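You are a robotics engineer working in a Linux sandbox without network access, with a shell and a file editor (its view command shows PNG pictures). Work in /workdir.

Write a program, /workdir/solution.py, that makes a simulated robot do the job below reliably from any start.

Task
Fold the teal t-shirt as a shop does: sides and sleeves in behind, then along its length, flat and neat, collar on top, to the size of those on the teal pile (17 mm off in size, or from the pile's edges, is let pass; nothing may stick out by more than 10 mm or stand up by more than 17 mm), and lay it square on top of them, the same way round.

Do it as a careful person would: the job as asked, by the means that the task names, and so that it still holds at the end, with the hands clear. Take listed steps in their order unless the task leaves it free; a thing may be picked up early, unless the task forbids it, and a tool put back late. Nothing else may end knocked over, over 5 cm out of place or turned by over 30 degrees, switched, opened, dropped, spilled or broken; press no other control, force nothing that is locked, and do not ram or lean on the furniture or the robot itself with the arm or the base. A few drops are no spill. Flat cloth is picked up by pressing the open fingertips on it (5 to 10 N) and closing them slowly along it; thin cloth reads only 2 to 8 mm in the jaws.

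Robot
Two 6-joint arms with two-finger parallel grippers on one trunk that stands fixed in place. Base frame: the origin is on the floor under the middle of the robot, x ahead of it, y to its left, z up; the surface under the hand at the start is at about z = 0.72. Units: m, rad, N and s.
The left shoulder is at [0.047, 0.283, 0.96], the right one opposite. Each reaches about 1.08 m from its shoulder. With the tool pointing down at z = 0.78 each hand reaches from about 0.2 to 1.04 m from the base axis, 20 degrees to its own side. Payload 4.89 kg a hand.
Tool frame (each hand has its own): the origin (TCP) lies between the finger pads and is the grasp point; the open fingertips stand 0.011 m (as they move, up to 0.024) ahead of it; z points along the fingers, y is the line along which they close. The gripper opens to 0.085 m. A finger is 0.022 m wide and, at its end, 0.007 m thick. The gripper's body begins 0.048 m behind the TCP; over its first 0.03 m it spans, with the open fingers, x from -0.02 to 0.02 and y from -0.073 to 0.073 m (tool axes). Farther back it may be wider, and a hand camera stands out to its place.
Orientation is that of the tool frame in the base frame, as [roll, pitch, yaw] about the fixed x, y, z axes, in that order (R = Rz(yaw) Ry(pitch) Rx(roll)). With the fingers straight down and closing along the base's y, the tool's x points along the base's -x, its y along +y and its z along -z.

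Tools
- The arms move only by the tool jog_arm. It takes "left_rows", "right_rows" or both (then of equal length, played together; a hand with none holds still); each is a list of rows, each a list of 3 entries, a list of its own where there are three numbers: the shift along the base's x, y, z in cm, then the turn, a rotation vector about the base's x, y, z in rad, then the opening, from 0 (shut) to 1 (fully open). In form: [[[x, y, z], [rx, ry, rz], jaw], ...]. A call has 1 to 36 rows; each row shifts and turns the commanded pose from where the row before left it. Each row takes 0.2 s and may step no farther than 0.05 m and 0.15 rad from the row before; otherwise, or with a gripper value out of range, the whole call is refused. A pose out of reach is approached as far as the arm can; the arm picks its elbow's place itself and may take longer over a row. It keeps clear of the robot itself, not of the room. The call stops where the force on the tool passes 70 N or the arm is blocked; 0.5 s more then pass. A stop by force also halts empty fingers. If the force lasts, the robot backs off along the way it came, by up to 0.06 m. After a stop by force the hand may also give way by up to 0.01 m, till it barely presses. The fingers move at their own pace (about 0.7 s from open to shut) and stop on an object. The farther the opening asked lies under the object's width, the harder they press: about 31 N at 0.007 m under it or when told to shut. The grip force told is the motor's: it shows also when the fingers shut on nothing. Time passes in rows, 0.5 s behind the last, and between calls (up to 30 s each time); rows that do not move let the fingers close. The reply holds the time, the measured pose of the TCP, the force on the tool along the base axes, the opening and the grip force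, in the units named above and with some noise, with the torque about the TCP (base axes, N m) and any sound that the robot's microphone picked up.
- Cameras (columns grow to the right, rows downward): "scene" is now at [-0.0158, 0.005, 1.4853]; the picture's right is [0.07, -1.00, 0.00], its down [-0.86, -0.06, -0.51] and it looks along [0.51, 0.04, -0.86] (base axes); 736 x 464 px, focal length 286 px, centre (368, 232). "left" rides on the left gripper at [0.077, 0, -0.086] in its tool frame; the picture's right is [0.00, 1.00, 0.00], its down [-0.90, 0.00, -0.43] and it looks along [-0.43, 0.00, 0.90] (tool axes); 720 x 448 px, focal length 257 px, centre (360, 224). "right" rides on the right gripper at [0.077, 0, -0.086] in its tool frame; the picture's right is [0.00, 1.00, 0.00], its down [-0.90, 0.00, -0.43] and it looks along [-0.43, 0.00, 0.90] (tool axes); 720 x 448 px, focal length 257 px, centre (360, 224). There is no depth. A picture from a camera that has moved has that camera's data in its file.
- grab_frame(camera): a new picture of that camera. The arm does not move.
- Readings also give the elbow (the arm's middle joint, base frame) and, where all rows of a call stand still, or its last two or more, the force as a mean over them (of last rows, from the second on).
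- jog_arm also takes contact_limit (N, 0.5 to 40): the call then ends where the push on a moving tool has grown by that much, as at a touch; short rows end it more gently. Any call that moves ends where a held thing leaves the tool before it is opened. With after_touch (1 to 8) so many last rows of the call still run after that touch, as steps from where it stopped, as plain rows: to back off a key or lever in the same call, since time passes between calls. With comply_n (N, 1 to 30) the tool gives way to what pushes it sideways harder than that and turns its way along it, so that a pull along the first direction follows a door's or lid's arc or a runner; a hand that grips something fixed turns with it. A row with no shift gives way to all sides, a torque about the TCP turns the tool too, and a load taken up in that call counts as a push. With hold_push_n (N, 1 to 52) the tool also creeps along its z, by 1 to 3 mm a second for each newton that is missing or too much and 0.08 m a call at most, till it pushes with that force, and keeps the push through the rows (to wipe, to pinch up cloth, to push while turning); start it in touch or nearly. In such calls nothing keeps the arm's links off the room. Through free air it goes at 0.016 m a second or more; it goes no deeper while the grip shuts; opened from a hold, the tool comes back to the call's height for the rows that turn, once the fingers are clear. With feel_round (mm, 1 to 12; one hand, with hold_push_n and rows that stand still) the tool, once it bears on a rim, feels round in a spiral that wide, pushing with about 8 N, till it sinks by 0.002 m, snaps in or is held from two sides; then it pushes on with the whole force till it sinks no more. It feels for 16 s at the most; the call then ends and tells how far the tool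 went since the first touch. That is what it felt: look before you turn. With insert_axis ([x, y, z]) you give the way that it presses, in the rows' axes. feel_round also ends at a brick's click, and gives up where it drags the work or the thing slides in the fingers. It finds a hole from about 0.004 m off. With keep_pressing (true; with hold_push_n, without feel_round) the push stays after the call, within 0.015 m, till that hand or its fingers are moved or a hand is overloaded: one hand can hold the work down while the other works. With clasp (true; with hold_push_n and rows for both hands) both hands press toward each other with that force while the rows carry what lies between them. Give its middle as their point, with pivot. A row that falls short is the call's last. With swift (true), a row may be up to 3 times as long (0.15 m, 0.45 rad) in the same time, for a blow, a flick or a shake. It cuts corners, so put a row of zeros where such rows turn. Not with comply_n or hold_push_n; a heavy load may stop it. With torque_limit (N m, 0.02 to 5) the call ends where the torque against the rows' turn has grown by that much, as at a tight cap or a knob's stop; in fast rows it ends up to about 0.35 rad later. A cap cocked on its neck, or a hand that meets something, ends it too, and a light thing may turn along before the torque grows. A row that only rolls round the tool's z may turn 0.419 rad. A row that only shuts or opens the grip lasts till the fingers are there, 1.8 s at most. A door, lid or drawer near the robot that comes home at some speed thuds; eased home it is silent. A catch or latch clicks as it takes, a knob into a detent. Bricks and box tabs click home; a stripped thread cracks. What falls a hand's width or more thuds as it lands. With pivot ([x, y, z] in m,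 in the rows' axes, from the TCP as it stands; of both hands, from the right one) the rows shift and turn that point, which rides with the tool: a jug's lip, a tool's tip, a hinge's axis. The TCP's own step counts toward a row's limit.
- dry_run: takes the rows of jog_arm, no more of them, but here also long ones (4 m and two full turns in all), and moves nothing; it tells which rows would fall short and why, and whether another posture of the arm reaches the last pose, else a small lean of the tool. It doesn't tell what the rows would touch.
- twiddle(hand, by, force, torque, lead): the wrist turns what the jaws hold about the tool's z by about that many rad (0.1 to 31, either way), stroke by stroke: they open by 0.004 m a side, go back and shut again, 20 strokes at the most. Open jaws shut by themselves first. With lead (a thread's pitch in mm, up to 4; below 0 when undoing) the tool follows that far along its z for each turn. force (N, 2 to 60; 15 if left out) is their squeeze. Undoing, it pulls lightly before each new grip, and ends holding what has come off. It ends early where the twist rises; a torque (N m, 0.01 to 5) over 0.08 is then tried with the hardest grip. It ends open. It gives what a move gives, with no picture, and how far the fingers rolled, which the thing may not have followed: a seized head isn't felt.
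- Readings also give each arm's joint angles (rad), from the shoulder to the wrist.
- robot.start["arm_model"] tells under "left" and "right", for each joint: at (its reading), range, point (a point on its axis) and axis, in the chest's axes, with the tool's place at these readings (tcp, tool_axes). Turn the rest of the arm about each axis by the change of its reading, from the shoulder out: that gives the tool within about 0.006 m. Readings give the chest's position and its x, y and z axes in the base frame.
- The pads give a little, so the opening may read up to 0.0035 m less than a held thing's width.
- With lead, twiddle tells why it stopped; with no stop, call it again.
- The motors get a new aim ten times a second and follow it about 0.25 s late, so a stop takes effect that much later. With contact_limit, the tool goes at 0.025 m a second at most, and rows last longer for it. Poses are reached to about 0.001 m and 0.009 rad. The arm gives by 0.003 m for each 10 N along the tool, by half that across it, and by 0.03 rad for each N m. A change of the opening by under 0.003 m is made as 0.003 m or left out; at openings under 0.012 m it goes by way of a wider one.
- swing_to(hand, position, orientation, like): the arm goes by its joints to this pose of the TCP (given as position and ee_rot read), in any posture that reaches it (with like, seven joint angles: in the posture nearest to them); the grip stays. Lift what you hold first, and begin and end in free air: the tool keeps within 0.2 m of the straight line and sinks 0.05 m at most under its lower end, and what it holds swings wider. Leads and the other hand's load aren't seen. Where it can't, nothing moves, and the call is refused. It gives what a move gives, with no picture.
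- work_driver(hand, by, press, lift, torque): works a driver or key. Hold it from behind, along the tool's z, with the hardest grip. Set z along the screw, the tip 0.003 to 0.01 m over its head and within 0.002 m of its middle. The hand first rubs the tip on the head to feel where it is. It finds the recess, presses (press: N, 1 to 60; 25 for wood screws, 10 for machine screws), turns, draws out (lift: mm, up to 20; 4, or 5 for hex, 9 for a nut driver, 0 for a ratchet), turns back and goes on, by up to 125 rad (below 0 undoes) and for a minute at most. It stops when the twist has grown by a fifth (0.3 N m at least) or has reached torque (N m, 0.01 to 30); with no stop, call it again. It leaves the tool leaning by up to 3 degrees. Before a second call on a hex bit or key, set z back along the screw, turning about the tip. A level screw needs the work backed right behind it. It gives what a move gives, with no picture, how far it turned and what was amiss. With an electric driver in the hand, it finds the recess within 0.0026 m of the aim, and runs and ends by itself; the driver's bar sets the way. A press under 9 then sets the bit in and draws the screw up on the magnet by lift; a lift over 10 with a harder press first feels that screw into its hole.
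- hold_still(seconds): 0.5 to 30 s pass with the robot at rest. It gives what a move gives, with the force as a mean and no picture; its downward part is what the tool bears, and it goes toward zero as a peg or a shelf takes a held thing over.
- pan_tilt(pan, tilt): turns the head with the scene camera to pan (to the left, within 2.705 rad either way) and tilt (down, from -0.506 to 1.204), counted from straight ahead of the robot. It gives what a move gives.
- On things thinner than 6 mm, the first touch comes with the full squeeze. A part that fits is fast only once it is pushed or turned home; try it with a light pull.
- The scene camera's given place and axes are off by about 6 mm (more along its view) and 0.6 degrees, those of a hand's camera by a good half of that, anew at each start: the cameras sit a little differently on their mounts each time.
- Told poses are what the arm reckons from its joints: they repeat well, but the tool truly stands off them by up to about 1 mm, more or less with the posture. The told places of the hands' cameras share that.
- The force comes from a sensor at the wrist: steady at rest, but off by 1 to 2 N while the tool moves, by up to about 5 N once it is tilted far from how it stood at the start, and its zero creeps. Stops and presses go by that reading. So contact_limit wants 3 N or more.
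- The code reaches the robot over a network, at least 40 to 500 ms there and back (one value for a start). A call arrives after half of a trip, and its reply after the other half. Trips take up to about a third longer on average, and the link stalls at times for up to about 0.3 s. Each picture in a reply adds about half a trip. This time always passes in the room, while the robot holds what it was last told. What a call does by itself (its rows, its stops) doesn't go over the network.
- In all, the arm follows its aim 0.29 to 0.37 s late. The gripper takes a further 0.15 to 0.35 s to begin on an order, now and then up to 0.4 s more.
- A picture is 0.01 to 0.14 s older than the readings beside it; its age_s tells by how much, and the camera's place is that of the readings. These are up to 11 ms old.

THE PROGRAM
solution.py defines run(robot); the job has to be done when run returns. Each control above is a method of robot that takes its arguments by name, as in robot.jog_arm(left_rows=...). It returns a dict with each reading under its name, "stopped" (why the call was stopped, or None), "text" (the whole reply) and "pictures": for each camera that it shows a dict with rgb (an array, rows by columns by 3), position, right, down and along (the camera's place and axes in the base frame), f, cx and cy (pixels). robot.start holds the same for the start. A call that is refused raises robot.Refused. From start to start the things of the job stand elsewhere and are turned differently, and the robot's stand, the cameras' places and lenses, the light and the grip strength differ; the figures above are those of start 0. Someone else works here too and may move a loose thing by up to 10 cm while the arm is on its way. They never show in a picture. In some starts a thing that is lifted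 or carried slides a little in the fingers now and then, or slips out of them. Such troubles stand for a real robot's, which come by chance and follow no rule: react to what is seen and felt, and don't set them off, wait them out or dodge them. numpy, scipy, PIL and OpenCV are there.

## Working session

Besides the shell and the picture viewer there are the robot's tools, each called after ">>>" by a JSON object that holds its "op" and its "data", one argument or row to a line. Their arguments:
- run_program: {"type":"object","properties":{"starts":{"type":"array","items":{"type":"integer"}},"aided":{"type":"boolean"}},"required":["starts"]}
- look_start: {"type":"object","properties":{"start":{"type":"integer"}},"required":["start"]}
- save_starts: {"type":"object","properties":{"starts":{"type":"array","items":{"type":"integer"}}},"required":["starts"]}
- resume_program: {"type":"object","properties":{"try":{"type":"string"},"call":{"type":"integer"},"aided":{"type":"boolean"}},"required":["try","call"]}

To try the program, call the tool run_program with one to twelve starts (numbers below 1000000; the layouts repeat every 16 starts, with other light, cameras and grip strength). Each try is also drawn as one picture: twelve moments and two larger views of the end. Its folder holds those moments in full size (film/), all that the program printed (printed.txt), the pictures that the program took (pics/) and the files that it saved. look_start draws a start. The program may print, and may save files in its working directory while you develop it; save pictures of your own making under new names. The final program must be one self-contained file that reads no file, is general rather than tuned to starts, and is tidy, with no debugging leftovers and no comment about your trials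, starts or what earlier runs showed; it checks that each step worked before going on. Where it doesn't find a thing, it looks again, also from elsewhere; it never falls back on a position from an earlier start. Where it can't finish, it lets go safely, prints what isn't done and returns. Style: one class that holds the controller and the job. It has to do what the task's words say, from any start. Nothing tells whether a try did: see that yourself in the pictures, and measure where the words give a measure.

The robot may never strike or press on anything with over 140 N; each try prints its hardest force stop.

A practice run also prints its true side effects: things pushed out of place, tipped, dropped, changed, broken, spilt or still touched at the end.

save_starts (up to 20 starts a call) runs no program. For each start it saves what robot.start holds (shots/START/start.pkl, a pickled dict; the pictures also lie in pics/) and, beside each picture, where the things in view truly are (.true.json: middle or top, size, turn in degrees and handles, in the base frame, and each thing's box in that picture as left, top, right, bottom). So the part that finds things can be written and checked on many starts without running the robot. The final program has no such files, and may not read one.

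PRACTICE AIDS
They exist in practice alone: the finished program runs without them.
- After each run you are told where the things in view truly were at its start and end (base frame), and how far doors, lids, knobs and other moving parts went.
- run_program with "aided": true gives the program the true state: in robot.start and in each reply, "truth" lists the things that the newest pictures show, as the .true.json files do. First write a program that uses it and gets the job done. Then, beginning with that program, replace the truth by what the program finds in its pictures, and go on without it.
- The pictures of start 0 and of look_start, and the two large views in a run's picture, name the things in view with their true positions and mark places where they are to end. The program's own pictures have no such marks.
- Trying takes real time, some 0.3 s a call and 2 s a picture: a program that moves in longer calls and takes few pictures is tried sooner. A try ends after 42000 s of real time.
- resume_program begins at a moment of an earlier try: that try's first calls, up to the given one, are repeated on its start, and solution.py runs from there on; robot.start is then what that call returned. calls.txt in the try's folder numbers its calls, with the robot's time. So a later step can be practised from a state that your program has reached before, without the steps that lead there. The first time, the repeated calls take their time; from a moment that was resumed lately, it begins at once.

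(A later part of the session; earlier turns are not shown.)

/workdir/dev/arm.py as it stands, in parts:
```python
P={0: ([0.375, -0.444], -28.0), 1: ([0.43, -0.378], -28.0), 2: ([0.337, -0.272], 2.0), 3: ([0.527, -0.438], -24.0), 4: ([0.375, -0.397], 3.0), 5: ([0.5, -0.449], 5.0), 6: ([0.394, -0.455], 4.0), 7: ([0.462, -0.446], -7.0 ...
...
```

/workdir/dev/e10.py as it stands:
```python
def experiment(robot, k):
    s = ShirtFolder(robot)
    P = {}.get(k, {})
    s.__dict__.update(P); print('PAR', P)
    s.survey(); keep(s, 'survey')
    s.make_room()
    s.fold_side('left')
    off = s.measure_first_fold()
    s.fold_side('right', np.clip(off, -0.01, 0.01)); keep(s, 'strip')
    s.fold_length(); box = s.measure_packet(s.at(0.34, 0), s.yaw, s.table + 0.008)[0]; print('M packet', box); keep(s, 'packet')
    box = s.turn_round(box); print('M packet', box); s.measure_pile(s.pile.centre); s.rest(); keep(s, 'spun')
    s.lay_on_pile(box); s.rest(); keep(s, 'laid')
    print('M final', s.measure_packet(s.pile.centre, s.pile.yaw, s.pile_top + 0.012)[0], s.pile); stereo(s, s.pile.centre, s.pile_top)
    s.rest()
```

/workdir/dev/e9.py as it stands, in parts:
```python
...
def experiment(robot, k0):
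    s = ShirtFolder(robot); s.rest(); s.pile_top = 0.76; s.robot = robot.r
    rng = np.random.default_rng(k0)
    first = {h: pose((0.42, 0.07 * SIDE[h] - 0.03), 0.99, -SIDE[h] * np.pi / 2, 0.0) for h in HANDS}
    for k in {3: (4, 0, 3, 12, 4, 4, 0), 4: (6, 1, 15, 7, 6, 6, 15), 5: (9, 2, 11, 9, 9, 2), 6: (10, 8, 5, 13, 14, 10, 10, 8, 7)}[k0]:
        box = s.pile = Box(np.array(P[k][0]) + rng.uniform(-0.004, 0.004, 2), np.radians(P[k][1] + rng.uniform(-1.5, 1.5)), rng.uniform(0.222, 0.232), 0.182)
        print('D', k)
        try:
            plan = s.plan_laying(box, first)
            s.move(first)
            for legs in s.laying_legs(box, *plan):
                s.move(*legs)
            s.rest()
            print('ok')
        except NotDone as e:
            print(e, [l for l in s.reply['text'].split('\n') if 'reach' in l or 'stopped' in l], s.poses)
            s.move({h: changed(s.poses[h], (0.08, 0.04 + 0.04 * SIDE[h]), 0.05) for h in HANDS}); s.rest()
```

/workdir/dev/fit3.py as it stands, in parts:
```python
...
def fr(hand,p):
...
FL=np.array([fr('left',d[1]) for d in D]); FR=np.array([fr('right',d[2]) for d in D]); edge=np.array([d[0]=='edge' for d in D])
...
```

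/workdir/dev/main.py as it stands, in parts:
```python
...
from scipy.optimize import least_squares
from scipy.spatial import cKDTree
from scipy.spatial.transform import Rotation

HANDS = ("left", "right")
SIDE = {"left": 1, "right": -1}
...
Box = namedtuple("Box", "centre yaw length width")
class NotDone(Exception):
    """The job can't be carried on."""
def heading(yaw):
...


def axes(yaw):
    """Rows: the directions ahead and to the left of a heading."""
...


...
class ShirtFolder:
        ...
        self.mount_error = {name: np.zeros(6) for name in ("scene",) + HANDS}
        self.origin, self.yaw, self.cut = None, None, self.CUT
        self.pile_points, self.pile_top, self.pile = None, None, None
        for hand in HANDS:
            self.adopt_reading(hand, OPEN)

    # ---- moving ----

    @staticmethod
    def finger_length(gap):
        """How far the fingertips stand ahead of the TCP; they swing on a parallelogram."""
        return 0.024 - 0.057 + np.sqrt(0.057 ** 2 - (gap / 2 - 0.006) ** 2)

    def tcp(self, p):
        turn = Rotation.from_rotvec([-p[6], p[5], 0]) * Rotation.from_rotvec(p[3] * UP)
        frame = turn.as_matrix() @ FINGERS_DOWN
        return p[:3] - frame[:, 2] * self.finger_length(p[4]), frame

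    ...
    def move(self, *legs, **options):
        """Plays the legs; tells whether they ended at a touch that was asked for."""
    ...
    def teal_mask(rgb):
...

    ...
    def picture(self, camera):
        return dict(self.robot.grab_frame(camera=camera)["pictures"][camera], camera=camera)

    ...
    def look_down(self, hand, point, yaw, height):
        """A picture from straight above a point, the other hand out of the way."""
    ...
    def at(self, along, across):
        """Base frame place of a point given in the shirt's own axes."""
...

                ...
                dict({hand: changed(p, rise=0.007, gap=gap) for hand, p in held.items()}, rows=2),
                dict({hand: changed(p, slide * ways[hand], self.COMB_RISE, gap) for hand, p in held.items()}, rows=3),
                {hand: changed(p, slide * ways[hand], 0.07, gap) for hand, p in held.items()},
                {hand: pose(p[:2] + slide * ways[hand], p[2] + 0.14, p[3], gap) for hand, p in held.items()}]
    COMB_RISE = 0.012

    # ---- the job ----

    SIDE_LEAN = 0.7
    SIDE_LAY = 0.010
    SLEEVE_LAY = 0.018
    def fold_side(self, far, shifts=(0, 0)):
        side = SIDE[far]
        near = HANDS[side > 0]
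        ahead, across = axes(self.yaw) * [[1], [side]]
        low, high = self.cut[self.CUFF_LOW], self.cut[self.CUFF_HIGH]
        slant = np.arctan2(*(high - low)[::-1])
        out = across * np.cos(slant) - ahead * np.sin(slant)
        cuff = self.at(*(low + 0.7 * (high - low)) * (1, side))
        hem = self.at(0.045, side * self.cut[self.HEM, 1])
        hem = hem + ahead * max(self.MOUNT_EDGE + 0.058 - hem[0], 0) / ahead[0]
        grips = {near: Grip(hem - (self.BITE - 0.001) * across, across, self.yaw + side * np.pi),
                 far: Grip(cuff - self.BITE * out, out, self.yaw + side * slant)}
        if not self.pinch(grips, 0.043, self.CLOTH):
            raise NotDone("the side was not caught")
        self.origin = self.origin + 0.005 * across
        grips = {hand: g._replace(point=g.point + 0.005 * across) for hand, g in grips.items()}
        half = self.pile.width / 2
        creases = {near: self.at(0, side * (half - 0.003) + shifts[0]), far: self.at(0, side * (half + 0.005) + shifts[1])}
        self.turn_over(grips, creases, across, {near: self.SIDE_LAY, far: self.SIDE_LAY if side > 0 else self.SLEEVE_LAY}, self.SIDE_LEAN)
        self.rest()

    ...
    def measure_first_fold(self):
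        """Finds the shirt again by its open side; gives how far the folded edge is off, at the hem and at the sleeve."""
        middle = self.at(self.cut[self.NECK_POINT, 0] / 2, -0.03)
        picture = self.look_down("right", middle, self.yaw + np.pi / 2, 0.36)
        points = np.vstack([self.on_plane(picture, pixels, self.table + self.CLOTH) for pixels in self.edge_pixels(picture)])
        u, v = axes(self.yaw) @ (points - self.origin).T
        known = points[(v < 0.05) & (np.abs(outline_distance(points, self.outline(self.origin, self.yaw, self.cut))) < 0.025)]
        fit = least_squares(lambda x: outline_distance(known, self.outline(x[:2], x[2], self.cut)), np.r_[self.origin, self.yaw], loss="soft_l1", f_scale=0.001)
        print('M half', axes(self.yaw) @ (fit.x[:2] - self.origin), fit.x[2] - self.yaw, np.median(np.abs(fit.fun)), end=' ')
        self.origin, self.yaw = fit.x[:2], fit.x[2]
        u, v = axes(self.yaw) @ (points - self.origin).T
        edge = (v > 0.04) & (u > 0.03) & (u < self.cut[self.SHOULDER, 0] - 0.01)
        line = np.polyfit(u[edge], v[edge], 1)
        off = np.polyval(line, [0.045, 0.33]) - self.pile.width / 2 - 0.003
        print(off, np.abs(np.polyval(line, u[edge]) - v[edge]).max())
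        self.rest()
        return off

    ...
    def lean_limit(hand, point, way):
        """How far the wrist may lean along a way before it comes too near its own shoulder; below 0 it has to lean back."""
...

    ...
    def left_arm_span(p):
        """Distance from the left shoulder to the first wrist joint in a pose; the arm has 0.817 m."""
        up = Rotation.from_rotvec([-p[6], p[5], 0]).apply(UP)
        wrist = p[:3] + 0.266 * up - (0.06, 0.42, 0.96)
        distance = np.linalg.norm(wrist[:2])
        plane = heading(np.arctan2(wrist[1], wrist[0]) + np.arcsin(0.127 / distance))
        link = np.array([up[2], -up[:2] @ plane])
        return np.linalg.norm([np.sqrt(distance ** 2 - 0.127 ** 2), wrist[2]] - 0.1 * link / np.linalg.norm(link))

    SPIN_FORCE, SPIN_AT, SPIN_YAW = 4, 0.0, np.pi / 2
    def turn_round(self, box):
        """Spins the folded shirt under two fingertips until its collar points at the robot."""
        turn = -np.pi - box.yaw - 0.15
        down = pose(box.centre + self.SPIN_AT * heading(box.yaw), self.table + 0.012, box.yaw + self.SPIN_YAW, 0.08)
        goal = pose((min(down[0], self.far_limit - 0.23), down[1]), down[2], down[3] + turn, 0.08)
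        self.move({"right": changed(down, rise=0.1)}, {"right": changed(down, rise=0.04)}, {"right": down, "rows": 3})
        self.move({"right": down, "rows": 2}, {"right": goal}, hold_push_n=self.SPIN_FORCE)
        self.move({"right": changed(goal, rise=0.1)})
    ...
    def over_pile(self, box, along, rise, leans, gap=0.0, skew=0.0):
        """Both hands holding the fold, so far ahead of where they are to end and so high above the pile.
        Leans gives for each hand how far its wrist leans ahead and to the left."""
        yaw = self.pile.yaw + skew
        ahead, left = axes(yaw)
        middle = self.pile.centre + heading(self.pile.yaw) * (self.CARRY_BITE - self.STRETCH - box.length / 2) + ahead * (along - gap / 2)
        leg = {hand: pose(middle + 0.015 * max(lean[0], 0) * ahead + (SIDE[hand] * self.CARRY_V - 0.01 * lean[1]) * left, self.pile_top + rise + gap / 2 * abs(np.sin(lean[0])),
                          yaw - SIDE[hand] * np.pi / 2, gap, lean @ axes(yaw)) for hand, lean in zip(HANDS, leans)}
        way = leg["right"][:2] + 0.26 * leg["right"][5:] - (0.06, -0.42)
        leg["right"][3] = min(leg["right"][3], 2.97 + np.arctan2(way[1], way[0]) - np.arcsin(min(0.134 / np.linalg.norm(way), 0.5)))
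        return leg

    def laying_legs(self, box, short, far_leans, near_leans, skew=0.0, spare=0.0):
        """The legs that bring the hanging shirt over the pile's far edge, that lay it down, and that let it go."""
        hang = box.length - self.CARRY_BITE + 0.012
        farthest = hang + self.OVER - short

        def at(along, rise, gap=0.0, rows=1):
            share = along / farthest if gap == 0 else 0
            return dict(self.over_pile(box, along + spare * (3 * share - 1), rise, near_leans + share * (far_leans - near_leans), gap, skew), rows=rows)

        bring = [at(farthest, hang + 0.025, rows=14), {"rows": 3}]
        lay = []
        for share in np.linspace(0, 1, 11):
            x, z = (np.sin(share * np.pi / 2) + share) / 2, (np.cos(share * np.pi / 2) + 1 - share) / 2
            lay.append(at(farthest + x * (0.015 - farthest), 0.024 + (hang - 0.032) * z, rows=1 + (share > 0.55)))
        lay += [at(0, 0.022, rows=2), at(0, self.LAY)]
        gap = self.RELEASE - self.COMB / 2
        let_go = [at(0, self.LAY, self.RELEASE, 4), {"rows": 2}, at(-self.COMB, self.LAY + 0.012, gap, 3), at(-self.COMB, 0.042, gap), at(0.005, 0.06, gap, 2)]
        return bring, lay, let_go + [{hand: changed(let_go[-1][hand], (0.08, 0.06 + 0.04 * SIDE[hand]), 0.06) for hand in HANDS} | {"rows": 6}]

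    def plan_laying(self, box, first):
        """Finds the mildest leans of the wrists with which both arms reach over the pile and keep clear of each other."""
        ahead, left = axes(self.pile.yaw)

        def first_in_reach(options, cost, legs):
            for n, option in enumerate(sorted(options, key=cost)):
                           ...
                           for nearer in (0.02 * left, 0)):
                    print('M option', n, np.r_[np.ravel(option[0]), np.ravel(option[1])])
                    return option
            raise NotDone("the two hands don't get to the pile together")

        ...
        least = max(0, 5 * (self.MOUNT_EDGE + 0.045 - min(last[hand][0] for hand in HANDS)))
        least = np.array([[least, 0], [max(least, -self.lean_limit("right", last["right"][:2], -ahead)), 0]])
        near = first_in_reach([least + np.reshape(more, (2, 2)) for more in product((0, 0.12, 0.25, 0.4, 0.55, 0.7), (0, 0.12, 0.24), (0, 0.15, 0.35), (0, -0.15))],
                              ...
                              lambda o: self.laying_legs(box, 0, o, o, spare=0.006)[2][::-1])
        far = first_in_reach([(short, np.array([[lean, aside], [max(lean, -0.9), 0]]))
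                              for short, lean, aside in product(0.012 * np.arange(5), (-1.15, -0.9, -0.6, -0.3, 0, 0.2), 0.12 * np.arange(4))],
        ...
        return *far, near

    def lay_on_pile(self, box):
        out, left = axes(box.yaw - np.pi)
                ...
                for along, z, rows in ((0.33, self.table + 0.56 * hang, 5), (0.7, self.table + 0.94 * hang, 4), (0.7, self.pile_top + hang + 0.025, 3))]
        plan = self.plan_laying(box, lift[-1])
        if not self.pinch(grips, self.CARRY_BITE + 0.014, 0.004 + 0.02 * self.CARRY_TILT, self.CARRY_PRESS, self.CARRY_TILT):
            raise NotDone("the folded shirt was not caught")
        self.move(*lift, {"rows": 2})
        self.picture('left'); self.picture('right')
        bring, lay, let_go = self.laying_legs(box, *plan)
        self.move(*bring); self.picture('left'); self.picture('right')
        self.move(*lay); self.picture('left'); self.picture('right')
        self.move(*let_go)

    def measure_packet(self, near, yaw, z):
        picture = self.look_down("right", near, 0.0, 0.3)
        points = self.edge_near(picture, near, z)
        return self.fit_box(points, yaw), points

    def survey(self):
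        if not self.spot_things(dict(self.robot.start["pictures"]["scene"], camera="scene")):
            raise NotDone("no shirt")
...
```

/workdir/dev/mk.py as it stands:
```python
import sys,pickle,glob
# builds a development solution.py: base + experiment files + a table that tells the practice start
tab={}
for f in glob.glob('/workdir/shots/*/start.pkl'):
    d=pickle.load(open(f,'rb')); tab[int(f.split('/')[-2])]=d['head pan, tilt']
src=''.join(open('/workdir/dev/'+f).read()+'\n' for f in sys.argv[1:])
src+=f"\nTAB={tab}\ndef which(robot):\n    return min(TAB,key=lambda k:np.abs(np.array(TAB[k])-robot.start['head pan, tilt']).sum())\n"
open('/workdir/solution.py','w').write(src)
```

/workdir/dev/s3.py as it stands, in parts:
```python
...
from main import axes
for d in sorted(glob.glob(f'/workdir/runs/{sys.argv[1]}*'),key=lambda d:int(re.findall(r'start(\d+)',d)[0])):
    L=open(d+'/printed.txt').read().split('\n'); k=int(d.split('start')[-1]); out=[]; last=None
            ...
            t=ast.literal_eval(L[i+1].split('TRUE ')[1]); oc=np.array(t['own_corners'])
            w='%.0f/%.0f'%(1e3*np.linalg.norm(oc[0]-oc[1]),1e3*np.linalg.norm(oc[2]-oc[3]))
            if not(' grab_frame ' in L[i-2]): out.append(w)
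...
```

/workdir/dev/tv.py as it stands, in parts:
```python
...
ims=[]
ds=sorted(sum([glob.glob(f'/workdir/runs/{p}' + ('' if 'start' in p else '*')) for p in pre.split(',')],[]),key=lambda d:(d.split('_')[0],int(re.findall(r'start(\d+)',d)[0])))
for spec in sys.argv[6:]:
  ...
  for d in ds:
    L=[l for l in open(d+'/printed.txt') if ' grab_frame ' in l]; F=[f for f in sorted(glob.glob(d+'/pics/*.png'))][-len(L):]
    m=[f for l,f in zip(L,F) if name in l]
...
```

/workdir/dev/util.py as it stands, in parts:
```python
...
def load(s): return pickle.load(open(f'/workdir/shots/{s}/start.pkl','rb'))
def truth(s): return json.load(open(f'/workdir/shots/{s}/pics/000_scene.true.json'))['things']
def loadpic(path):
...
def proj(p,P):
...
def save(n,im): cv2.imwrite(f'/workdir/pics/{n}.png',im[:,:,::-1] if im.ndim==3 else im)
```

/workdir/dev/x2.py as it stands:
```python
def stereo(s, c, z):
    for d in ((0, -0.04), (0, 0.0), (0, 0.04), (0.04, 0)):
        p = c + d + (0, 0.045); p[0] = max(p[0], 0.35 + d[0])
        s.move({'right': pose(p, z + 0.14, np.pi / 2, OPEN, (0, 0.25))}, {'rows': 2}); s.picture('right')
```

```bash
cd /workdir/dev; sed -n '1,13p' fit.py > fit3.py; cat >> fit3.py <<'EOF'
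names='shL shR upL upR w1a w1b w1R w2a w2b w2R w3a w3b w3R grz gry grR camx camz camR shU'.split()
x0=np.array([0.14,0.075,0.138,0.055,0.12,0.0,0.04,0.01,-0.04,0.04,0.02,0.15,0.035,0.172,0.026,0.045,0.088,0.15,0.03,0.0])
def parts(F,x):
    B,n,u,W1,link,W,up,tx,ty=np.moveaxis(F,1,0); q=dict(zip(names,x))
    G=W-q['grz']*up; C=W-q['camz']*up+q['camx']*tx; U=B+q['upL']*n; S=B+q['shU']*u
    segs=[(S+0.05*n,S+q['shL']*n,q['shR']),(U,U+0.13*u,q['upR']),(U+0.15*u,U+0.33*u,q['upR']),(W1-q['w1a']*n,W1+q['w1b']*n,q['w1R']),(W1-q['w2a']*link,W+q['w2b']*link,q['w2R']),
      (W+q['w3a']*up,W-q['w3b']*up,q['w3R']),(G-q['gry']*ty,G+q['gry']*ty,q['grR']),(C-0.013*ty,C+0.013*ty,q['camR'])]
    t=np.linspace(0,1,7)[None,:,None]
    return np.concatenate([a[:,None]+t*(b-a)[:,None] for a,b,r in segs],1),np.repeat([r for *_,r in segs],7)
def cl(x,arg=False,FL=FL,FR=FR):
    (A,ra),(Bc,rb)=parts(FL,x),parts(FR,x); A=A[:,21:]
    d=np.sqrt(np.maximum((A*A).sum(2)[:,:,None]+(Bc*Bc).sum(2)[:,None]-2*A@Bc.transpose(0,2,1),0))
    d=(d-ra[21:,None]-rb).reshape(len(A),-1)
    return d.argmin(1) if arg else d.min(1)
def res(x):
    c=cl(x); return np.r_[np.where(edge,c,np.minimum(c,0))/0.002,(x-x0)/0.02]
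N='sh up up w1 w2 w3 gr cam'.split()
if __name__=='__main__':
  best=None
  for seed in range(25):
    f=least_squares(res,x0+np.random.default_rng(seed).normal(0,0.012,len(x0))*(seed>0),loss='soft_l1',x_scale=0.01,max_nfev=40)
    if best is None or f.cost<best.cost: best=f
  print(best.cost,dict(zip(names,best.x.round(3).tolist()))); c=cl(best.x); a=cl(best.x,True); np.save('armfit',best.x)
  import collections; by=collections.defaultdict(list)
  for e,ci,ai in zip(edge,c,a):
    if e or ci<0: by[bool(e),N[3+ai//56//7],N[ai%56//7]].append(int(round(ci*1e3)))
  for k,v in sorted(by.items()): print(k,sorted(v))
EOF
time timeout 500 python3 fit3.py
cat > t9.py <<'EOF'
from fit3 import *
from arm import P
x=np.load('armfit.npy'); s=ShirtFolder.__new__(ShirtFolder); s.pile_top=0.76
for k in (9,4,6):
  box=s.pile=Box(np.array(P[k][0]),np.radians(P[k][1]),0.228,0.182)
  opts=[np.reshape(o,(2,2)) for o in product(np.arange(0,1.0,0.15),(-0.15,0,0.15,0.3),np.arange(0,0.8,0.15),(-0.3,-0.15,0,0.15))]
  C=[];A=[];ok=np.ones(len(opts),bool)
  for along,rise,gap in ((0,0.014,0),(-0.02,0.026,0.035),(-0.02,0.042,0.035)):
    legs=[s.over_pile(box,along,rise,o,gap) for o in opts]
    F=[np.array([fr(h,l[h]) for l in legs]) for h in HANDS]
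    C.append(cl(x,False,*F)); A.append(cl(x,True,*F)); ok&=(np.linalg.norm((F[1][:,5]-F[1][:,0])[:,:2],axis=1)>0.28)&(np.array([s.left_arm_span(l['left']) for l in legs])<0.81)
  C=np.array(C); c=np.where(ok,C.min(0),-1); cost=np.array([(o**2*(1,2)).sum()+np.ptp(o[:,0])**2 for o in opts]); best=0.0
  for i in np.argsort(cost):
    if c[i]>best+0.002: best=c[i]; ai=A[C[:,i].argmin()][i]; print(k,opts[i].ravel(),'cost %.2f clear %.0f'%(cost[i],c[i]*1e3),N[3+ai//56//7],N[ai%56//7])
EOF
python3 t9.py
```

```text
50.85523507638466 {'shL': 0.127, 'shR': 0.09, 'upL': 0.135, 'upR': 0.04, 'w1a': 0.12, 'w1b': -0.026, 'w1R': 0.064, 'w2a': 0.042, 'w2b': -0.04, 'w2R': 0.034, 'w3a': 0.03, 'w3b': 0.145, 'w3R': 0.033, 'grz': 0.162, 'gry': 0.026, 'grR': 0.059, 'camx': 0.079, 'camz': 0.144, 'camR': 0.042, 'shU': 0.038}
(False, 'gr', 'gr') [0]
(False, 'gr', 'sh') [-1]
(False, 'w1', 'sh') [-3, -2]
(False, 'w3', 'w1') [0]
(True, 'cam', 'sh') [-3, -1, 0, 0, 0, 0, 0, 0, 0, 0, 0, 0, 0, 1, 1, 2]
(True, 'gr', 'gr') [0]
(True, 'gr', 'sh') [-2, -2, -2, -2, -2, -2, -1, -1, -1, -1, -1, -1, -1, -1, -1, -1, -1, 0, 0, 1, 1, 1, 1, 1, 1, 1, 1, 2, 2, 2, 2, 2, 2, 3, 3, 3]
(True, 'w1', 'sh') [-4, -4, -4, -3, -2, -2, -2, -2, -2, -1, 0, 0, 0, 0, 1, 1, 1, 1, 1, 1, 2, 2, 2, 2, 2, 2, 3, 3, 4]
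(True, 'w2', 'sh') [-2, -1, 1, 1]
(True, 'w2', 'up') [0]
(True, 'w3', 'sh') [0]
(True, 'w3', 'w1') [-4, -3, -3, -1, -1, 0, 1, 2, 3, 4]
(True, 'w3', 'w2') [-8, -4, -4, -3, -3, -2, -2, -2, -2, -1, -1, 0, 0, 0, 0, 0, 0, 0, 0, 1, 1, 1, 2, 2, 2, 2, 2, 2, 3, 3, 4, 4]
9 [0.6  0.15 0.45 0.  ] cost 0.63 clear 8 cam sh
9 [ 0.6   0.15  0.6  -0.15] cost 0.81 clear 11 w2 sh
9 [0.75 0.   0.3  0.  ] cost 0.85 clear 14 cam sh
9 [0.75 0.   0.45 0.  ] cost 0.85 clear 22 gr gr
9 [ 0.75  0.    0.6  -0.15] cost 0.99 clear 26 cam sh
9 [ 0.75  0.    0.75 -0.15] cost 1.17 clear 30 w3 w1
9 [0.9  0.15 0.6  0.  ] cost 1.30 clear 34 gr gr
9 [0.9 0.3 0.6 0. ] cost 1.44 clear 37 cam sh
9 [0.9  0.3  0.75 0.  ] cost 1.57 clear 41 cam sh
4 [0.3 0.  0.3 0. ] cost 0.18 clear 10 gr sh
4 [0.3  0.15 0.3  0.15] cost 0.27 clear 20 gr sh
4 [0.45 0.15 0.3  0.  ] cost 0.36 clear 24 gr sh
4 [0.45 0.15 0.45 0.  ] cost 0.45 clear 29 gr sh
4 [0.45 0.3  0.3  0.15] cost 0.54 clear 35 gr gr
4 [0.6 0.3 0.3 0. ] cost 0.72 clear 41 gr sh
4 [0.6  0.3  0.45 0.  ] cost 0.76 clear 46 gr sh
4 [0.75 0.3  0.3  0.  ] cost 1.03 clear 49 gr gr
4 [ 0.75  0.3   0.45 -0.15] cost 1.08 clear 54 gr sh
4 [ 0.75  0.3   0.6  -0.15] cost 1.17 clear 57 gr gr
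4 [ 0.9   0.3   0.45 -0.15] cost 1.44 clear 60 gr gr
4 [ 0.9   0.3   0.3  -0.15] cost 1.48 clear 63 gr gr
4 [ 0.9  0.3  0.6 -0.3] cost 1.62 clear 66 gr sh
6 [0.15 0.   0.15 0.  ] cost 0.04 clear 4 w1 sh
6 [0.3  0.   0.15 0.  ] cost 0.13 clear 16 gr sh
6 [0.3 0.  0.3 0. ] cost 0.18 clear 22 gr gr
6 [0.45 0.15 0.3  0.  ] cost 0.36 clear 34 gr sh
6 [0.45 0.3  0.45 0.  ] cost 0.58 clear 37 gr sh
6 [ 0.6   0.15  0.3  -0.15] cost 0.63 clear 41 gr sh
6 [ 0.6   0.15  0.45 -0.15] cost 0.67 clear 47 gr sh
6 [ 0.75  0.15  0.15 -0.15] cost 1.04 clear 49 gr sh
6 [ 0.75  0.3   0.45 -0.15] cost 1.08 clear 59 gr gr
6 [ 0.9   0.15  0.3  -0.3 ] cost 1.48 clear 63 gr gr
6 [ 0.9   0.3   0.45 -0.3 ] cost 1.57 clear 70 gr sh
real	2m50.840s
user	1m57.204s
sys	0m53.534s
```

```bash
cd /workdir/dev; python3 - <<'EOF'
s=open('main.py').read()
a=s.index("        least = np.array([[least, 0]"); b=s.index("        far = first_in_reach")
s=s[:a]+'''        right = max(least, -self.lean_limit("right", last["right"][:2], -ahead))
        near = first_in_reach([np.array([[lean, aside], [max(right, 0.6 * lean), 0]]) for lean, aside in product(np.arange(least, 0.95, 0.06), (0, 0.12, 0.24))],
                              lambda o: (o ** 2 * (1, 3)).sum() + np.ptp(o[:, 0]) ** 2,
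                              lambda o: self.laying_legs(box, 0, o, o, spare=0.012)[2][::-1])
'''+s[b:]
s=s.replace("ahead * (along - gap / 2)\n","ahead * along\n").replace("middle + 0.015 * max(lean[0], 0) * ahead","middle + (0.015 * max(lean[0], 0) - gap / 2 * np.cos(lean[0])) * ahead")
s=s.replace("at(-self.COMB, 0.042, gap), at(0.005","at(0.005 - self.COMB, 0.042, gap, 2), at(0.005")
s=s.replace("(half - 0.003) + shifts[0]","(half - 0.003 - self.NARROW[0]) + shifts[0]").replace("(half + 0.005) + shifts[1]","(half + 0.005 - self.NARROW[1]) + shifts[1]")
s=s.replace("- self.pile.width / 2 - 0.003\n","- self.pile.width / 2 - 0.003 + self.NARROW\n").replace("    SIDE_LEAN = 0.7\n","    SIDE_LEAN = 0.7\n    NARROW = (0.009, 0.005)\n")
open('main.py','w').write(s)
EOF
grep -n NARROW main.py | cut -c1-200; cd ..; python3 dev/mk.py main.py trace.py e9.py
```

```text
401:    NARROW = (0.009, 0.005)
421:        creases = {near: self.at(0, side * (half - 0.003 - self.NARROW[0]) + shifts[0]), far: self.at(0, side * (half + 0.005 - self.NARROW[1]) + shifts[1])}
443:        off = np.polyval(line, [0.045, 0.33]) - self.pile.width / 2 - 0.003 + self.NARROW
```

>>> {"op": "run_program", "data": {
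  "starts": [3,4,5,6],
  "aided": true
}}

```text
start 3: the program ran to its end; ended at 149 s after 144 calls; force stops 0; side effects: none; picture: runs/027_start3/film.png
truly, at the start (base frame, m): teal t-shirt middle [0.504, 0.003, 0.722], its own corners (two of the hem, then the upper outer ends) [[0.255, -0.136, 0.722], [0.293, 0.195, 0.722], [0.647, 0.241, 0.723], [0.589, -0.261, 0.723]], the middle of its top edge [0.706, -0.02, 0.722], 100% lying open; folded teal t-shirt middle [0.527, -0.438, 0.751], turned -114.0 degrees; folded teal t-shirt middle [0.521, -0.44, 0.73], turned -117.0 degrees
truly, at the end (base frame, m): teal t-shirt middle [0.504, 0.003, 0.722], its own corners (two of the hem, then the upper outer ends) [[0.255, -0.136, 0.722], [0.293, 0.195, 0.722], [0.647, 0.241, 0.723], [0.589, -0.261, 0.723]], the middle of its top edge [0.706, -0.02, 0.722], 100% lying open; folded teal t-shirt middle [0.527, -0.438, 0.751], turned -114.0 degrees; folded teal t-shirt middle [0.521, -0.44, 0.73], turned -117.0 degrees

start 4: the program ran to its end; ended at 161 s after 239 calls; force stops 0; side effects: none; picture: runs/027_start4/film.png
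truly, at the start (base frame, m): teal t-shirt middle [0.452, 0.02, 0.722], its own corners (two of the hem, then the upper outer ends) [[0.241, -0.173, 0.722], [0.203, 0.158, 0.722], [0.537, 0.284, 0.723], [0.596, -0.218, 0.723]], the middle of its top edge [0.653, 0.043, 0.722], 100% lying open; folded teal t-shirt middle [0.375, -0.397, 0.751], turned -87.0 degrees; folded teal t-shirt middle [0.375, -0.404, 0.73], turned -90.0 degrees
truly, at the end (base frame, m): teal t-shirt middle [0.452, 0.02, 0.722], its own corners (two of the hem, then the upper outer ends) [[0.241, -0.173, 0.722], [0.203, 0.158, 0.722], [0.537, 0.284, 0.723], [0.596, -0.218, 0.723]], the middle of its top edge [0.653, 0.043, 0.722], 100% lying open; folded teal t-shirt middle [0.375, -0.397, 0.751], turned -87.0 degrees; folded teal t-shirt middle [0.375, -0.404, 0.73], turned -90.0 degrees

start 5: the program ran to its end; ended at 167 s after 373 calls; force stops 0; side effects: none; picture: runs/027_start5/film.png
truly, at the start (base frame, m): teal t-shirt middle [0.422, 0.018, 0.722], its own corners (two of the hem, then the upper outer ends) [[0.193, -0.151, 0.722], [0.189, 0.182, 0.722], [0.534, 0.272, 0.723], [0.54, -0.233, 0.723]], the middle of its top edge [0.625, 0.02, 0.722], 100% lying open; folded teal t-shirt middle [0.5, -0.449, 0.751], turned -85.0 degrees; folded teal t-shirt middle [0.502, -0.455, 0.73], turned -88.0 degrees
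truly, at the end (base frame, m): teal t-shirt middle [0.422, 0.018, 0.722], its own corners (two of the hem, then the upper outer ends) [[0.193, -0.151, 0.722], [0.189, 0.182, 0.722], [0.534, 0.272, 0.723], [0.54, -0.233, 0.723]], the middle of its top edge [0.625, 0.02, 0.722], 100% lying open; folded teal t-shirt middle [0.5, -0.449, 0.751], turned -85.0 degrees; folded teal t-shirt middle [0.502, -0.455, 0.73], turned -88.0 degrees

start 6: the program ran to its end; ended at 203 s after 108 calls; force stops 0; side effects: none; picture: runs/027_start6/film.png
truly, at the start (base frame, m): teal t-shirt middle [0.472, 0.02, 0.722], its own corners (two of the hem, then the upper outer ends) [[0.217, -0.107, 0.722], [0.27, 0.222, 0.722], [0.626, 0.25, 0.723], [0.545, -0.248, 0.723]], the middle of its top edge [0.672, -0.013, 0.722], 100% lying open; folded teal t-shirt middle [0.394, -0.455, 0.751], turned -86.0 degrees; folded teal t-shirt middle [0.396, -0.461, 0.73], turned -88.0 degrees
truly, at the end (base frame, m): teal t-shirt middle [0.472, 0.02, 0.722], its own corners (two of the hem, then the upper outer ends) [[0.217, -0.107, 0.722], [0.27, 0.222, 0.722], [0.626, 0.25, 0.723], [0.545, -0.248, 0.723]], the middle of its top edge [0.672, -0.013, 0.722], 100% lying open; folded teal t-shirt middle [0.394, -0.455, 0.751], turned -86.0 degrees; folded teal t-shirt middle [0.396, -0.461, 0.73], turned -88.0 degrees
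```

```bash
cd /workdir; grep -h -v '^#' runs/027*/printed.txt | grep -v '^ *$' | tr '\n' ' ' | sed 's/D /\nD /g; s/np.float64//g; s/M option//g; s/  */ /g' | cut -c1-600
```

```text
D 4 20 [0.48 0. 0.31 0. ] 0 [ 0. -0.6 0. -0.6 0. ] ok 
D 0 0 [0.18 0. 0.42 0. ] 0 [ 0. -0.6 0. -0.6 0. ] ok 
D 3 0 [0. 0. 0. 0.] 2 [ 0. -0.9 0. -0.9 0. ] ok 
D 12 0 [0.06 0. 0.09 0. ] 2 [ 0. -0.9 0. -0.9 0. ] ok 
D 4 20 [0.48 0. 0.31 0. ] 0 [ 0. -0.6 0. -0.6 0. ] ok 
D 4 20 [0.48 0. 0.32 0. ] 0 [ 0. -0.6 0. -0.6 0. ] ok 
D 0 0 [0.18 0. 0.41 0. ] 0 [ 0. -0.6 0. -0.6 0. ] ok 
D 6 3 [0.18 0. 0.12 0. ] 0 [ 0. -0.6 0. -0.6 0. ] ok 
D 1 0 [0.12 0. 0.21 0. ] 0 [ 0. -0.6 0. -0.6 0. ] ok 
D 15 3 [0. 0.12 0. 0. ] 75 [ 0.024 -1.15 0.36 -0.9 0. ] ok 
D 7 0 [0. 0. 0. 0.] 0 [ 0. -0.6 0. -0.6 0. ] ok 
D 6 6 [0.24 0. 0.16 0. ] 0 [ 0. -0.6 0. -0.6 0. ] ok 
D 6 7 [0.24 0. 0.15 0. ] 0 [ 0. -0.6 0. -0.6 0. ] ok 
D 15 3 [0. 0.12 0. 0. ] 75 [ 0.024 -1.15 0.36 -0.9 0. ] ok 
D 9 23 [0.36 0.24 0.216 0. ] the two hands don't get to the pile together [] {'left': array([ 0.48 , 0.36 , 1. , -0.7854, 0.085 , 0. , 0. ]), 'right': array([ 0.48 , -0.36 , 1. , 0.7854, 0.085 , 0. , 0. ])} 
D 2 0 [0.1967 0. 0.45 0. ] 0 [ 0. -0.6 0. -0.6 0. ] ok 
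D 11 0 [0. 0. 0. 0.] 0 [ 0. -0.6 0. -0.6 0. ] ok 
D 9 24 [0.48 0.12 0.288 0. ] 15 [0. 0. 0.12 0. 0. ] a move ended early: stopped in row 4 (left hand): the arm was blocked (arm near the other arm); the commanded pose is now the measured one ['stopped in row 4 (left hand): the arm was blocked (arm near the other arm); the commanded pose is now the measured one'] {'left': array([ 0.256 , -0.5039, 0.7781, -1.0591, 0.035 , 0.3611, 0.3363]), 'right': array([ 0.3193, -0.6262, 0.7778, 2.0829, 0.035 , 0.2508, 0.1387])} 
D 9 16 [0.18 0.24 0.108 0. ] the two hands don't get to the pile together [] {'left': array([ 0.48 , 0.36 , 1. , -0.7854, 0.085 , 0. , 0. ]), 'right': array([ 0.48 , -0.36 , 1. , 0.7854, 0.085 , 0. , 0. ])} 
D 2 0 [0.1851 0. 0.42 0. ] 0 [ 0. -0.6 0. -0.6 0. ] ok 
D 10 2 [0.12 0. 0.072 0. ] 2 [ 0. -0.9 0. -0.9 0. ] ok 
D 8 0 [0.06 0. 0.17 0. ] 0 [ 0. -0.6 0. -0.6 0. ] ok 
D 5 0 [0. 0. 0. 0.] 2 [ 0. -0.9 0. -0.9 0. ] ok 
D 13 0 [0.12 0. 0.3 0. ] 0 [ 0. -0.6 0. -0.6 0. ] ok 
D 14 0 [0. 0. 0. 0.] 0 [ 0. -0.6 0. -0.6 0. ] ok 
D 10 2 [0.12 0. 0.072 0. ] 8 [ 0.012 -0.9 0. -0.9 0. ] ok 
D 10 2 [0.12 0. 0.072 0. ] 8 [ 0.012 -0.9 0. -0.9 0. ] ok 
D 8 0 [0.12 0. 0.2 0. ] 0 [ 0. -0.6 0. -0.6 0. ] ok 
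D 7 0 [0. 0. 0. 0.] 0 [ 0. -0.6 0. -0.6 0. ] ok 
```

```bash
cd /workdir/dev; python3 - <<'EOF'
s=open('main.py').read()
a=s.index("    @staticmethod\n    def left_arm_span"); b=s.index("    SPIN_FORCE")
s=s[:a]+'''    def arm_shape(self, hand, p):
        """Spheres (middles, radii) round an arm's shoulder, wrist and hand in a pose, and how far it is inside its reach."""
        tool_x, tool_y, down = self.tcp(p)[1].T
        shoulder = np.array([0.06, 0.42 * SIDE[hand], 0.96])
        wrist = p[:3] - 0.266 * down
        radius = np.linalg.norm((wrist - shoulder)[:2])
        turn = np.arctan2(*(wrist - shoulder)[1::-1]) + SIDE[hand] * np.arcsin(min(0.134 / radius, 1))
        inward = np.r_[heading(turn - SIDE[hand] * np.pi / 2), 0]
        link = SIDE[hand] * np.cross(inward, down)
        link /= np.linalg.norm(link)
        joint = wrist - 0.1 * link
        span = joint - shoulder - 0.134 * inward
        slope = np.arcsin(span[2] / np.linalg.norm(span)) + np.arccos(min((span @ span + 0.425 ** 2 - 0.392 ** 2) / (0.85 * np.linalg.norm(span)), 1))
        shoulder = shoulder + 0.038 * np.r_[np.cos(slope) * heading(turn), np.sin(slope)]
        knuckles, camera = wrist + 0.162 * down, wrist + 0.144 * down + 0.079 * tool_x
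        parts = ((shoulder + 0.05 * inward, shoulder + 0.127 * inward, 0.09), (joint - 0.12 * inward, joint - 0.026 * inward, 0.064),
                 (joint - 0.042 * link, joint + 0.06 * link, 0.034), (wrist - 0.03 * down, wrist + 0.145 * down, 0.033),
                 (knuckles - 0.026 * tool_y, knuckles + 0.026 * tool_y, 0.058), (camera - 0.013 * tool_y, camera + 0.013 * tool_y, 0.042))
        return (np.vstack([np.linspace(a, b, 7) for a, b, _ in parts]), np.repeat([r for _, _, r in parts], 7),
                min(0.808 - np.linalg.norm(span), radius - 0.28))

    def lack_of_room(self, leg):
        """By how much the arms overstep their reach or come too near each other in a pair of poses."""
        left, right = (self.arm_shape(hand, leg[hand]) for hand in HANDS)
        apart = (cdist(left[0], right[0]) - left[1][:, None] - right[1]).min()
        return max(0, -left[2], -right[2], self.APART - apart)
    APART = 0.02

'''+s[b:]
a=s.index("    def plan_laying"); b=s.index("    def lay_on_pile")
s=s[:a]+'''    def plan_laying(self, box):
        """Finds the mildest leans of the wrists with which both arms reach over the pile and keep clear of each other."""
        def lack(legs):
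            return max(self.lack_of_room(leg) for leg in legs if "left" in leg)

        near = min((np.array([[left, aside], [right, 0]]) for left, right, aside in product(np.arange(0, 0.9, 0.08), np.arange(0, 0.7, 0.08), (0, 0.1, 0.2))),
                   key=lambda o: (o ** 2 * (1, 3)).sum() + np.ptp(o[:, 0]) ** 2 + 100 * lack(self.laying_legs(box, 0, o, o)[2]))
        far = min(((short, np.array([[lean, aside], [max(lean, -0.9), 0]])) for short, lean, aside in product(0.01 * np.arange(5), (-1.15, -0.9, -0.6, -0.3, 0, 0.2), 0.09 * np.arange(5))),
                  key=lambda o: (o[0] / 0.016) ** 2 + (o[1][0, 0] + 0.55) ** 2 + 8 * o[1][0, 1] + 500 * lack(sum(self.laying_legs(box, *o, near)[:2], [])[::2]))
        print('M plan', far[0], far[1].ravel(), near.ravel(), lack(sum(self.laying_legs(box, *far, near), [])))
        if lack(sum(self.laying_legs(box, *far, near), [])) > 0.008:
            raise NotDone("the two hands don't get to the pile together")
        return *far, near

'''+s[b:]
s=s.replace("self.plan_laying(box, lift[-1])","self.plan_laying(box)").replace("from scipy.spatial import cKDTree\n","from scipy.spatial import cKDTree\nfrom scipy.spatial.distance import cdist\n")
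open('main.py','w').write(s)
EOF
sed -i 's/plan_laying(box, first)/plan_laying(box)/' e9.py
python3 - <<'EOF'
from arm import *
import time
np.set_printoptions(precision=2,suppress=True,linewidth=200)
s=ShirtFolder.__new__(ShirtFolder); s.pile_top=0.76
for k in range(16):
    box=s.pile=Box(np.array(P[k][0]),np.radians(P[k][1]),0.228,0.182); t=time.time(); print(k,end=' ')
    s.plan_laying(box)
print(time.time()-t)
EOF
cd ..; python3 dev/mk.py main.py trace.py e9.py
```

```text
0 M plan 0.0 [-0.6  0.  -0.6  0. ] [0.24 0.   0.4  0.  ] 0
1 M plan 0.0 [-0.6  0.  -0.6  0. ] [0.08 0.   0.24 0.  ] 0
2 M plan 0.0 [-0.3  0.  -0.3  0. ] [0.24 0.   0.4  0.  ] 0
3 M plan 0.0 [-0.9  0.  -0.9  0. ] [0. 0. 0. 0.] 9.60942019918587e-05
4 M plan 0.0 [-0.6  0.  -0.6  0. ] [0.32 0.   0.32 0.  ] 0
5 M plan 0.0 [-0.9  0.  -0.9  0. ] [0. 0. 0. 0.] 0
6 M plan 0.0 [-0.6  0.  -0.6  0. ] [0.24 0.   0.24 0.  ] 0.00017502038133642914
7 M plan 0.0 [-0.9  0.  -0.9  0. ] [0. 0. 0. 0.] 0
8 M plan 0.0 [-0.6  0.  -0.6  0. ] [0.08 0.   0.16 0.  ] 0
9 M plan 0.0 [0.   0.18 0.   0.  ] [0.72 0.   0.4  0.  ] 0
10 M plan 0.0 [-0.9   0.09 -0.9   0.  ] [0.08 0.1  0.08 0.  ] 2.5822769863497602e-05
11 M plan 0.0 [-0.6  0.  -0.6  0. ] [0. 0. 0. 0.] 0
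12 M plan 0.0 [-0.9  0.  -0.9  0. ] [0.   0.   0.08 0.  ] 0
13 M plan 0.0 [-0.6  0.  -0.6  0. ] [0.08 0.   0.24 0.  ] 0.00011970892199247851
14 M plan 0.0 [-0.6  0.  -0.6  0. ] [0. 0. 0. 0.] 0
15 M plan 0.03 [-1.15  0.36 -0.9   0.  ] [0.  0.2 0.  0. ] 0.0009798925424081562
1.858100414276123
```

>>> {"op": "run_program", "data": {
  "starts": [3,4,5,6],
  "aided": true
}}

```text
start 3: the program ran to its end; ended at 156 s after 36 calls; force stops 0; side effects: none; picture: runs/028_start3/film.png
truly, at the start (base frame, m): teal t-shirt middle [0.504, 0.003, 0.722], its own corners (two of the hem, then the upper outer ends) [[0.255, -0.136, 0.722], [0.293, 0.195, 0.722], [0.647, 0.241, 0.723], [0.589, -0.261, 0.723]], the middle of its top edge [0.706, -0.02, 0.722], 100% lying open; folded teal t-shirt middle [0.527, -0.438, 0.751], turned -114.0 degrees; folded teal t-shirt middle [0.521, -0.44, 0.73], turned -117.0 degrees
truly, at the end (base frame, m): teal t-shirt middle [0.504, 0.003, 0.722], its own corners (two of the hem, then the upper outer ends) [[0.255, -0.136, 0.722], [0.293, 0.195, 0.722], [0.647, 0.241, 0.723], [0.589, -0.261, 0.723]], the middle of its top edge [0.706, -0.02, 0.722], 100% lying open; folded teal t-shirt middle [0.527, -0.438, 0.751], turned -114.0 degrees; folded teal t-shirt middle [0.521, -0.44, 0.73], turned -117.0 degrees

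start 4: the program ran to its end; ended at 161 s after 36 calls; force stops 0; side effects: none; picture: runs/028_start4/film.png
truly, at the start (base frame, m): teal t-shirt middle [0.452, 0.02, 0.722], its own corners (two of the hem, then the upper outer ends) [[0.241, -0.173, 0.722], [0.203, 0.158, 0.722], [0.537, 0.284, 0.723], [0.596, -0.218, 0.723]], the middle of its top edge [0.653, 0.043, 0.722], 100% lying open; folded teal t-shirt middle [0.375, -0.397, 0.751], turned -87.0 degrees; folded teal t-shirt middle [0.375, -0.404, 0.73], turned -90.0 degrees
truly, at the end (base frame, m): teal t-shirt middle [0.452, 0.02, 0.722], its own corners (two of the hem, then the upper outer ends) [[0.241, -0.173, 0.722], [0.203, 0.158, 0.722], [0.537, 0.284, 0.723], [0.596, -0.218, 0.723]], the middle of its top edge [0.653, 0.043, 0.722], 100% lying open; folded teal t-shirt middle [0.375, -0.397, 0.751], turned -87.0 degrees; folded teal t-shirt middle [0.375, -0.404, 0.73], turned -90.0 degrees

start 5: the program ran to its end; ended at 141 s after 31 calls; force stops 0; side effects: none; picture: runs/028_start5/film.png
truly, at the start (base frame, m): teal t-shirt middle [0.422, 0.018, 0.722], its own corners (two of the hem, then the upper outer ends) [[0.193, -0.151, 0.722], [0.189, 0.182, 0.722], [0.534, 0.272, 0.723], [0.54, -0.233, 0.723]], the middle of its top edge [0.625, 0.02, 0.722], 100% lying open; folded teal t-shirt middle [0.5, -0.449, 0.751], turned -85.0 degrees; folded teal t-shirt middle [0.502, -0.455, 0.73], turned -88.0 degrees
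truly, at the end (base frame, m): teal t-shirt middle [0.422, 0.018, 0.722], its own corners (two of the hem, then the upper outer ends) [[0.193, -0.151, 0.722], [0.189, 0.182, 0.722], [0.534, 0.272, 0.723], [0.54, -0.233, 0.723]], the middle of its top edge [0.625, 0.02, 0.722], 100% lying open; folded teal t-shirt middle [0.5, -0.449, 0.751], turned -85.0 degrees; folded teal t-shirt middle [0.502, -0.455, 0.73], turned -88.0 degrees

start 6: the program ran to its end; ended at 209 s after 46 calls; force stops 0; side effects: none; picture: runs/028_start6/film.png
truly, at the start (base frame, m): teal t-shirt middle [0.472, 0.02, 0.722], its own corners (two of the hem, then the upper outer ends) [[0.217, -0.107, 0.722], [0.27, 0.222, 0.722], [0.626, 0.25, 0.723], [0.545, -0.248, 0.723]], the middle of its top edge [0.672, -0.013, 0.722], 100% lying open; folded teal t-shirt middle [0.394, -0.455, 0.751], turned -86.0 degrees; folded teal t-shirt middle [0.396, -0.461, 0.73], turned -88.0 degrees
truly, at the end (base frame, m): teal t-shirt middle [0.472, 0.02, 0.722], its own corners (two of the hem, then the upper outer ends) [[0.217, -0.107, 0.722], [0.27, 0.222, 0.722], [0.626, 0.25, 0.723], [0.545, -0.248, 0.723]], the middle of its top edge [0.672, -0.013, 0.722], 100% lying open; folded teal t-shirt middle [0.394, -0.455, 0.751], turned -86.0 degrees; folded teal t-shirt middle [0.396, -0.461, 0.73], turned -88.0 degrees
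```

```bash
cd /workdir; grep -h -v '^#' runs/028*/printed.txt | grep -v '^ *$' | tr '\n' ' ' | sed 's/D /\nD /g; s/np.float64//g; s/M plan//g; s/  */ /g' | grep -v 'ok $' | cut -c1-600
```

```text
(no output)
```

```bash
cd /workdir/dev; python3 - <<'EOF'
s=open('main.py').read()
a=s.index("        self.move(*lift, {\"rows\": 2})"); b=s.index("    def measure_packet")
s=s[:a]+'''        bring, lay, let_go = self.laying_legs(box, *plan)
        if self.QUICK:
            self.move(*lift, *bring)
        else:
            self.move(*lift, {"rows": 2})
            self.picture('left'); self.picture('right')
            self.move(*bring)
        self.move(*lay); self.picture('left'); self.picture('right')
        self.move(*let_go)
    QUICK = False

'''+s[b:]
open('main.py','w').write(s)
EOF
cat >> x2.py <<'EOF'
def corner_views(s):
    for u, v in ((0.105, 0.095), (0.105, -0.095), (-0.11, -0.09), (-0.11, 0.09)):
        p = s.pile.centre + np.array([u, v]) @ axes(s.pile.yaw); p[0] = max(p[0], 0.25)
        s.look_down('right', p, 0.0, 0.27)
EOF
cat > tv2.py <<'EOF'
# tv2.py runprefix cols res : the laid shirt from straight above each corner, with the true pile (red) and 10 mm round it (yellow)
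import sys,glob,re
from util import *
import main
pre,cols,res=sys.argv[1],int(sys.argv[2]),float(sys.argv[3]); hx,hy=0.14,0.12; ims=[]
for d in sorted(sum([glob.glob(f'/workdir/runs/{p}'+('' if 'start' in p else '*')) for p in pre.split(',')],[]),key=lambda d:(d.split('_')[0],int(re.findall(r'start(\d+)',d)[0]))):
    L=[l for l in open(d+'/printed.txt') if ' grab_frame ' in l]; F=sorted(glob.glob(d+'/pics/*.png'))[-len(L):]
    m=[loadpic(f) for l,f in zip(L,F) if 'corner_views' in l][-4:]
    if not m: continue
    shape=(int(round(2*hx/res)),int(round(2*hy/res)))
    t=truth(int(re.findall(r'start(\d+)',d)[0])%16)[1]; yaw=np.radians(t['yaw']+90)
    U,V=np.meshgrid(hx-res*np.arange(shape[0]),hy-res*np.arange(shape[1]),indexing='ij'); P=np.stack([U,V],-1)@main.axes(yaw)+t['centre'][:2]
    im=np.zeros(shape+(3,),np.uint8)
    for p,(a,b) in zip(m,((1,1),(1,-1),(-1,-1),(-1,1))):
        uv=proj(p,np.insert(P,2,0.783,axis=-1)).astype(np.float32)-0.5; q=(a*U>=0)&(b*V>=0); im[q]=cv2.remap(p['rgb'],uv[...,0],uv[...,1],cv2.INTER_CUBIC)[q]
    k=main.ShirtFolder.teal_mask(im)>0
    ext=lambda s:'%.0f/%.0f'%(V[k&s].max()*1e3,-V[k&s].min()*1e3)
    print(d.split('/')[-1],'far %.0f near %.0f'%(U[k].max()*1e3,-U[k].min()*1e3),'sides far',ext(U>0.03),'mid',ext(abs(U)<0.02),'near',ext(U<-0.06))
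    g=np.median(im[k][:,1]); im=np.clip(im*(150/max(g,60)),0,255).astype(np.uint8)
    for e,c in ((0,(255,0,0)),(0.01,(255,255,0))): cv2.rectangle(im,(round((hy-0.0945-e)/res),round((hx-0.1145-e)/res)),(round((hy+0.0945+e)/res),round((hx+0.1145+e)/res)),c,1)
    cv2.putText(im,d.split('/')[-1].replace('_start',' '),(3,12),0,0.45,(0,0,0),1); ims.append(im)
while len(ims)%cols: ims.append(ims[0]*0)
save('t',np.vstack([np.hstack(ims[i:i+cols]) for i in range(0,len(ims),cols)]))
EOF
python3 - <<'EOF'
s=open('e10.py').read()
s=s.replace("P = {}.get(k, {})","P = {0: dict(QUICK=1), 3: dict(CARRY_V=0.062), 5: dict(QUICK=1), 7: dict(QUICK=1, CARRY_V=0.074), 11: dict(CARRY_V=0.06, QUICK=1, APART=0.002), 12: dict(QUICK=1, CARRY_V=0.064, APART=0.01), 14: dict(CARRY_BITE=0.045, RELEASE=0.055), 15: dict(QUICK=1)}.get(k, {})\n    if k == 3: P['APART'] = 0.006")
s=s.replace("stereo(s, s.pile.centre, s.pile_top)","corner_views(s)")
open('e10.py','w').write(s)
EOF
cd ..; python3 dev/mk.py main.py trace.py x2.py e10.py
```

```text
(no output)
```

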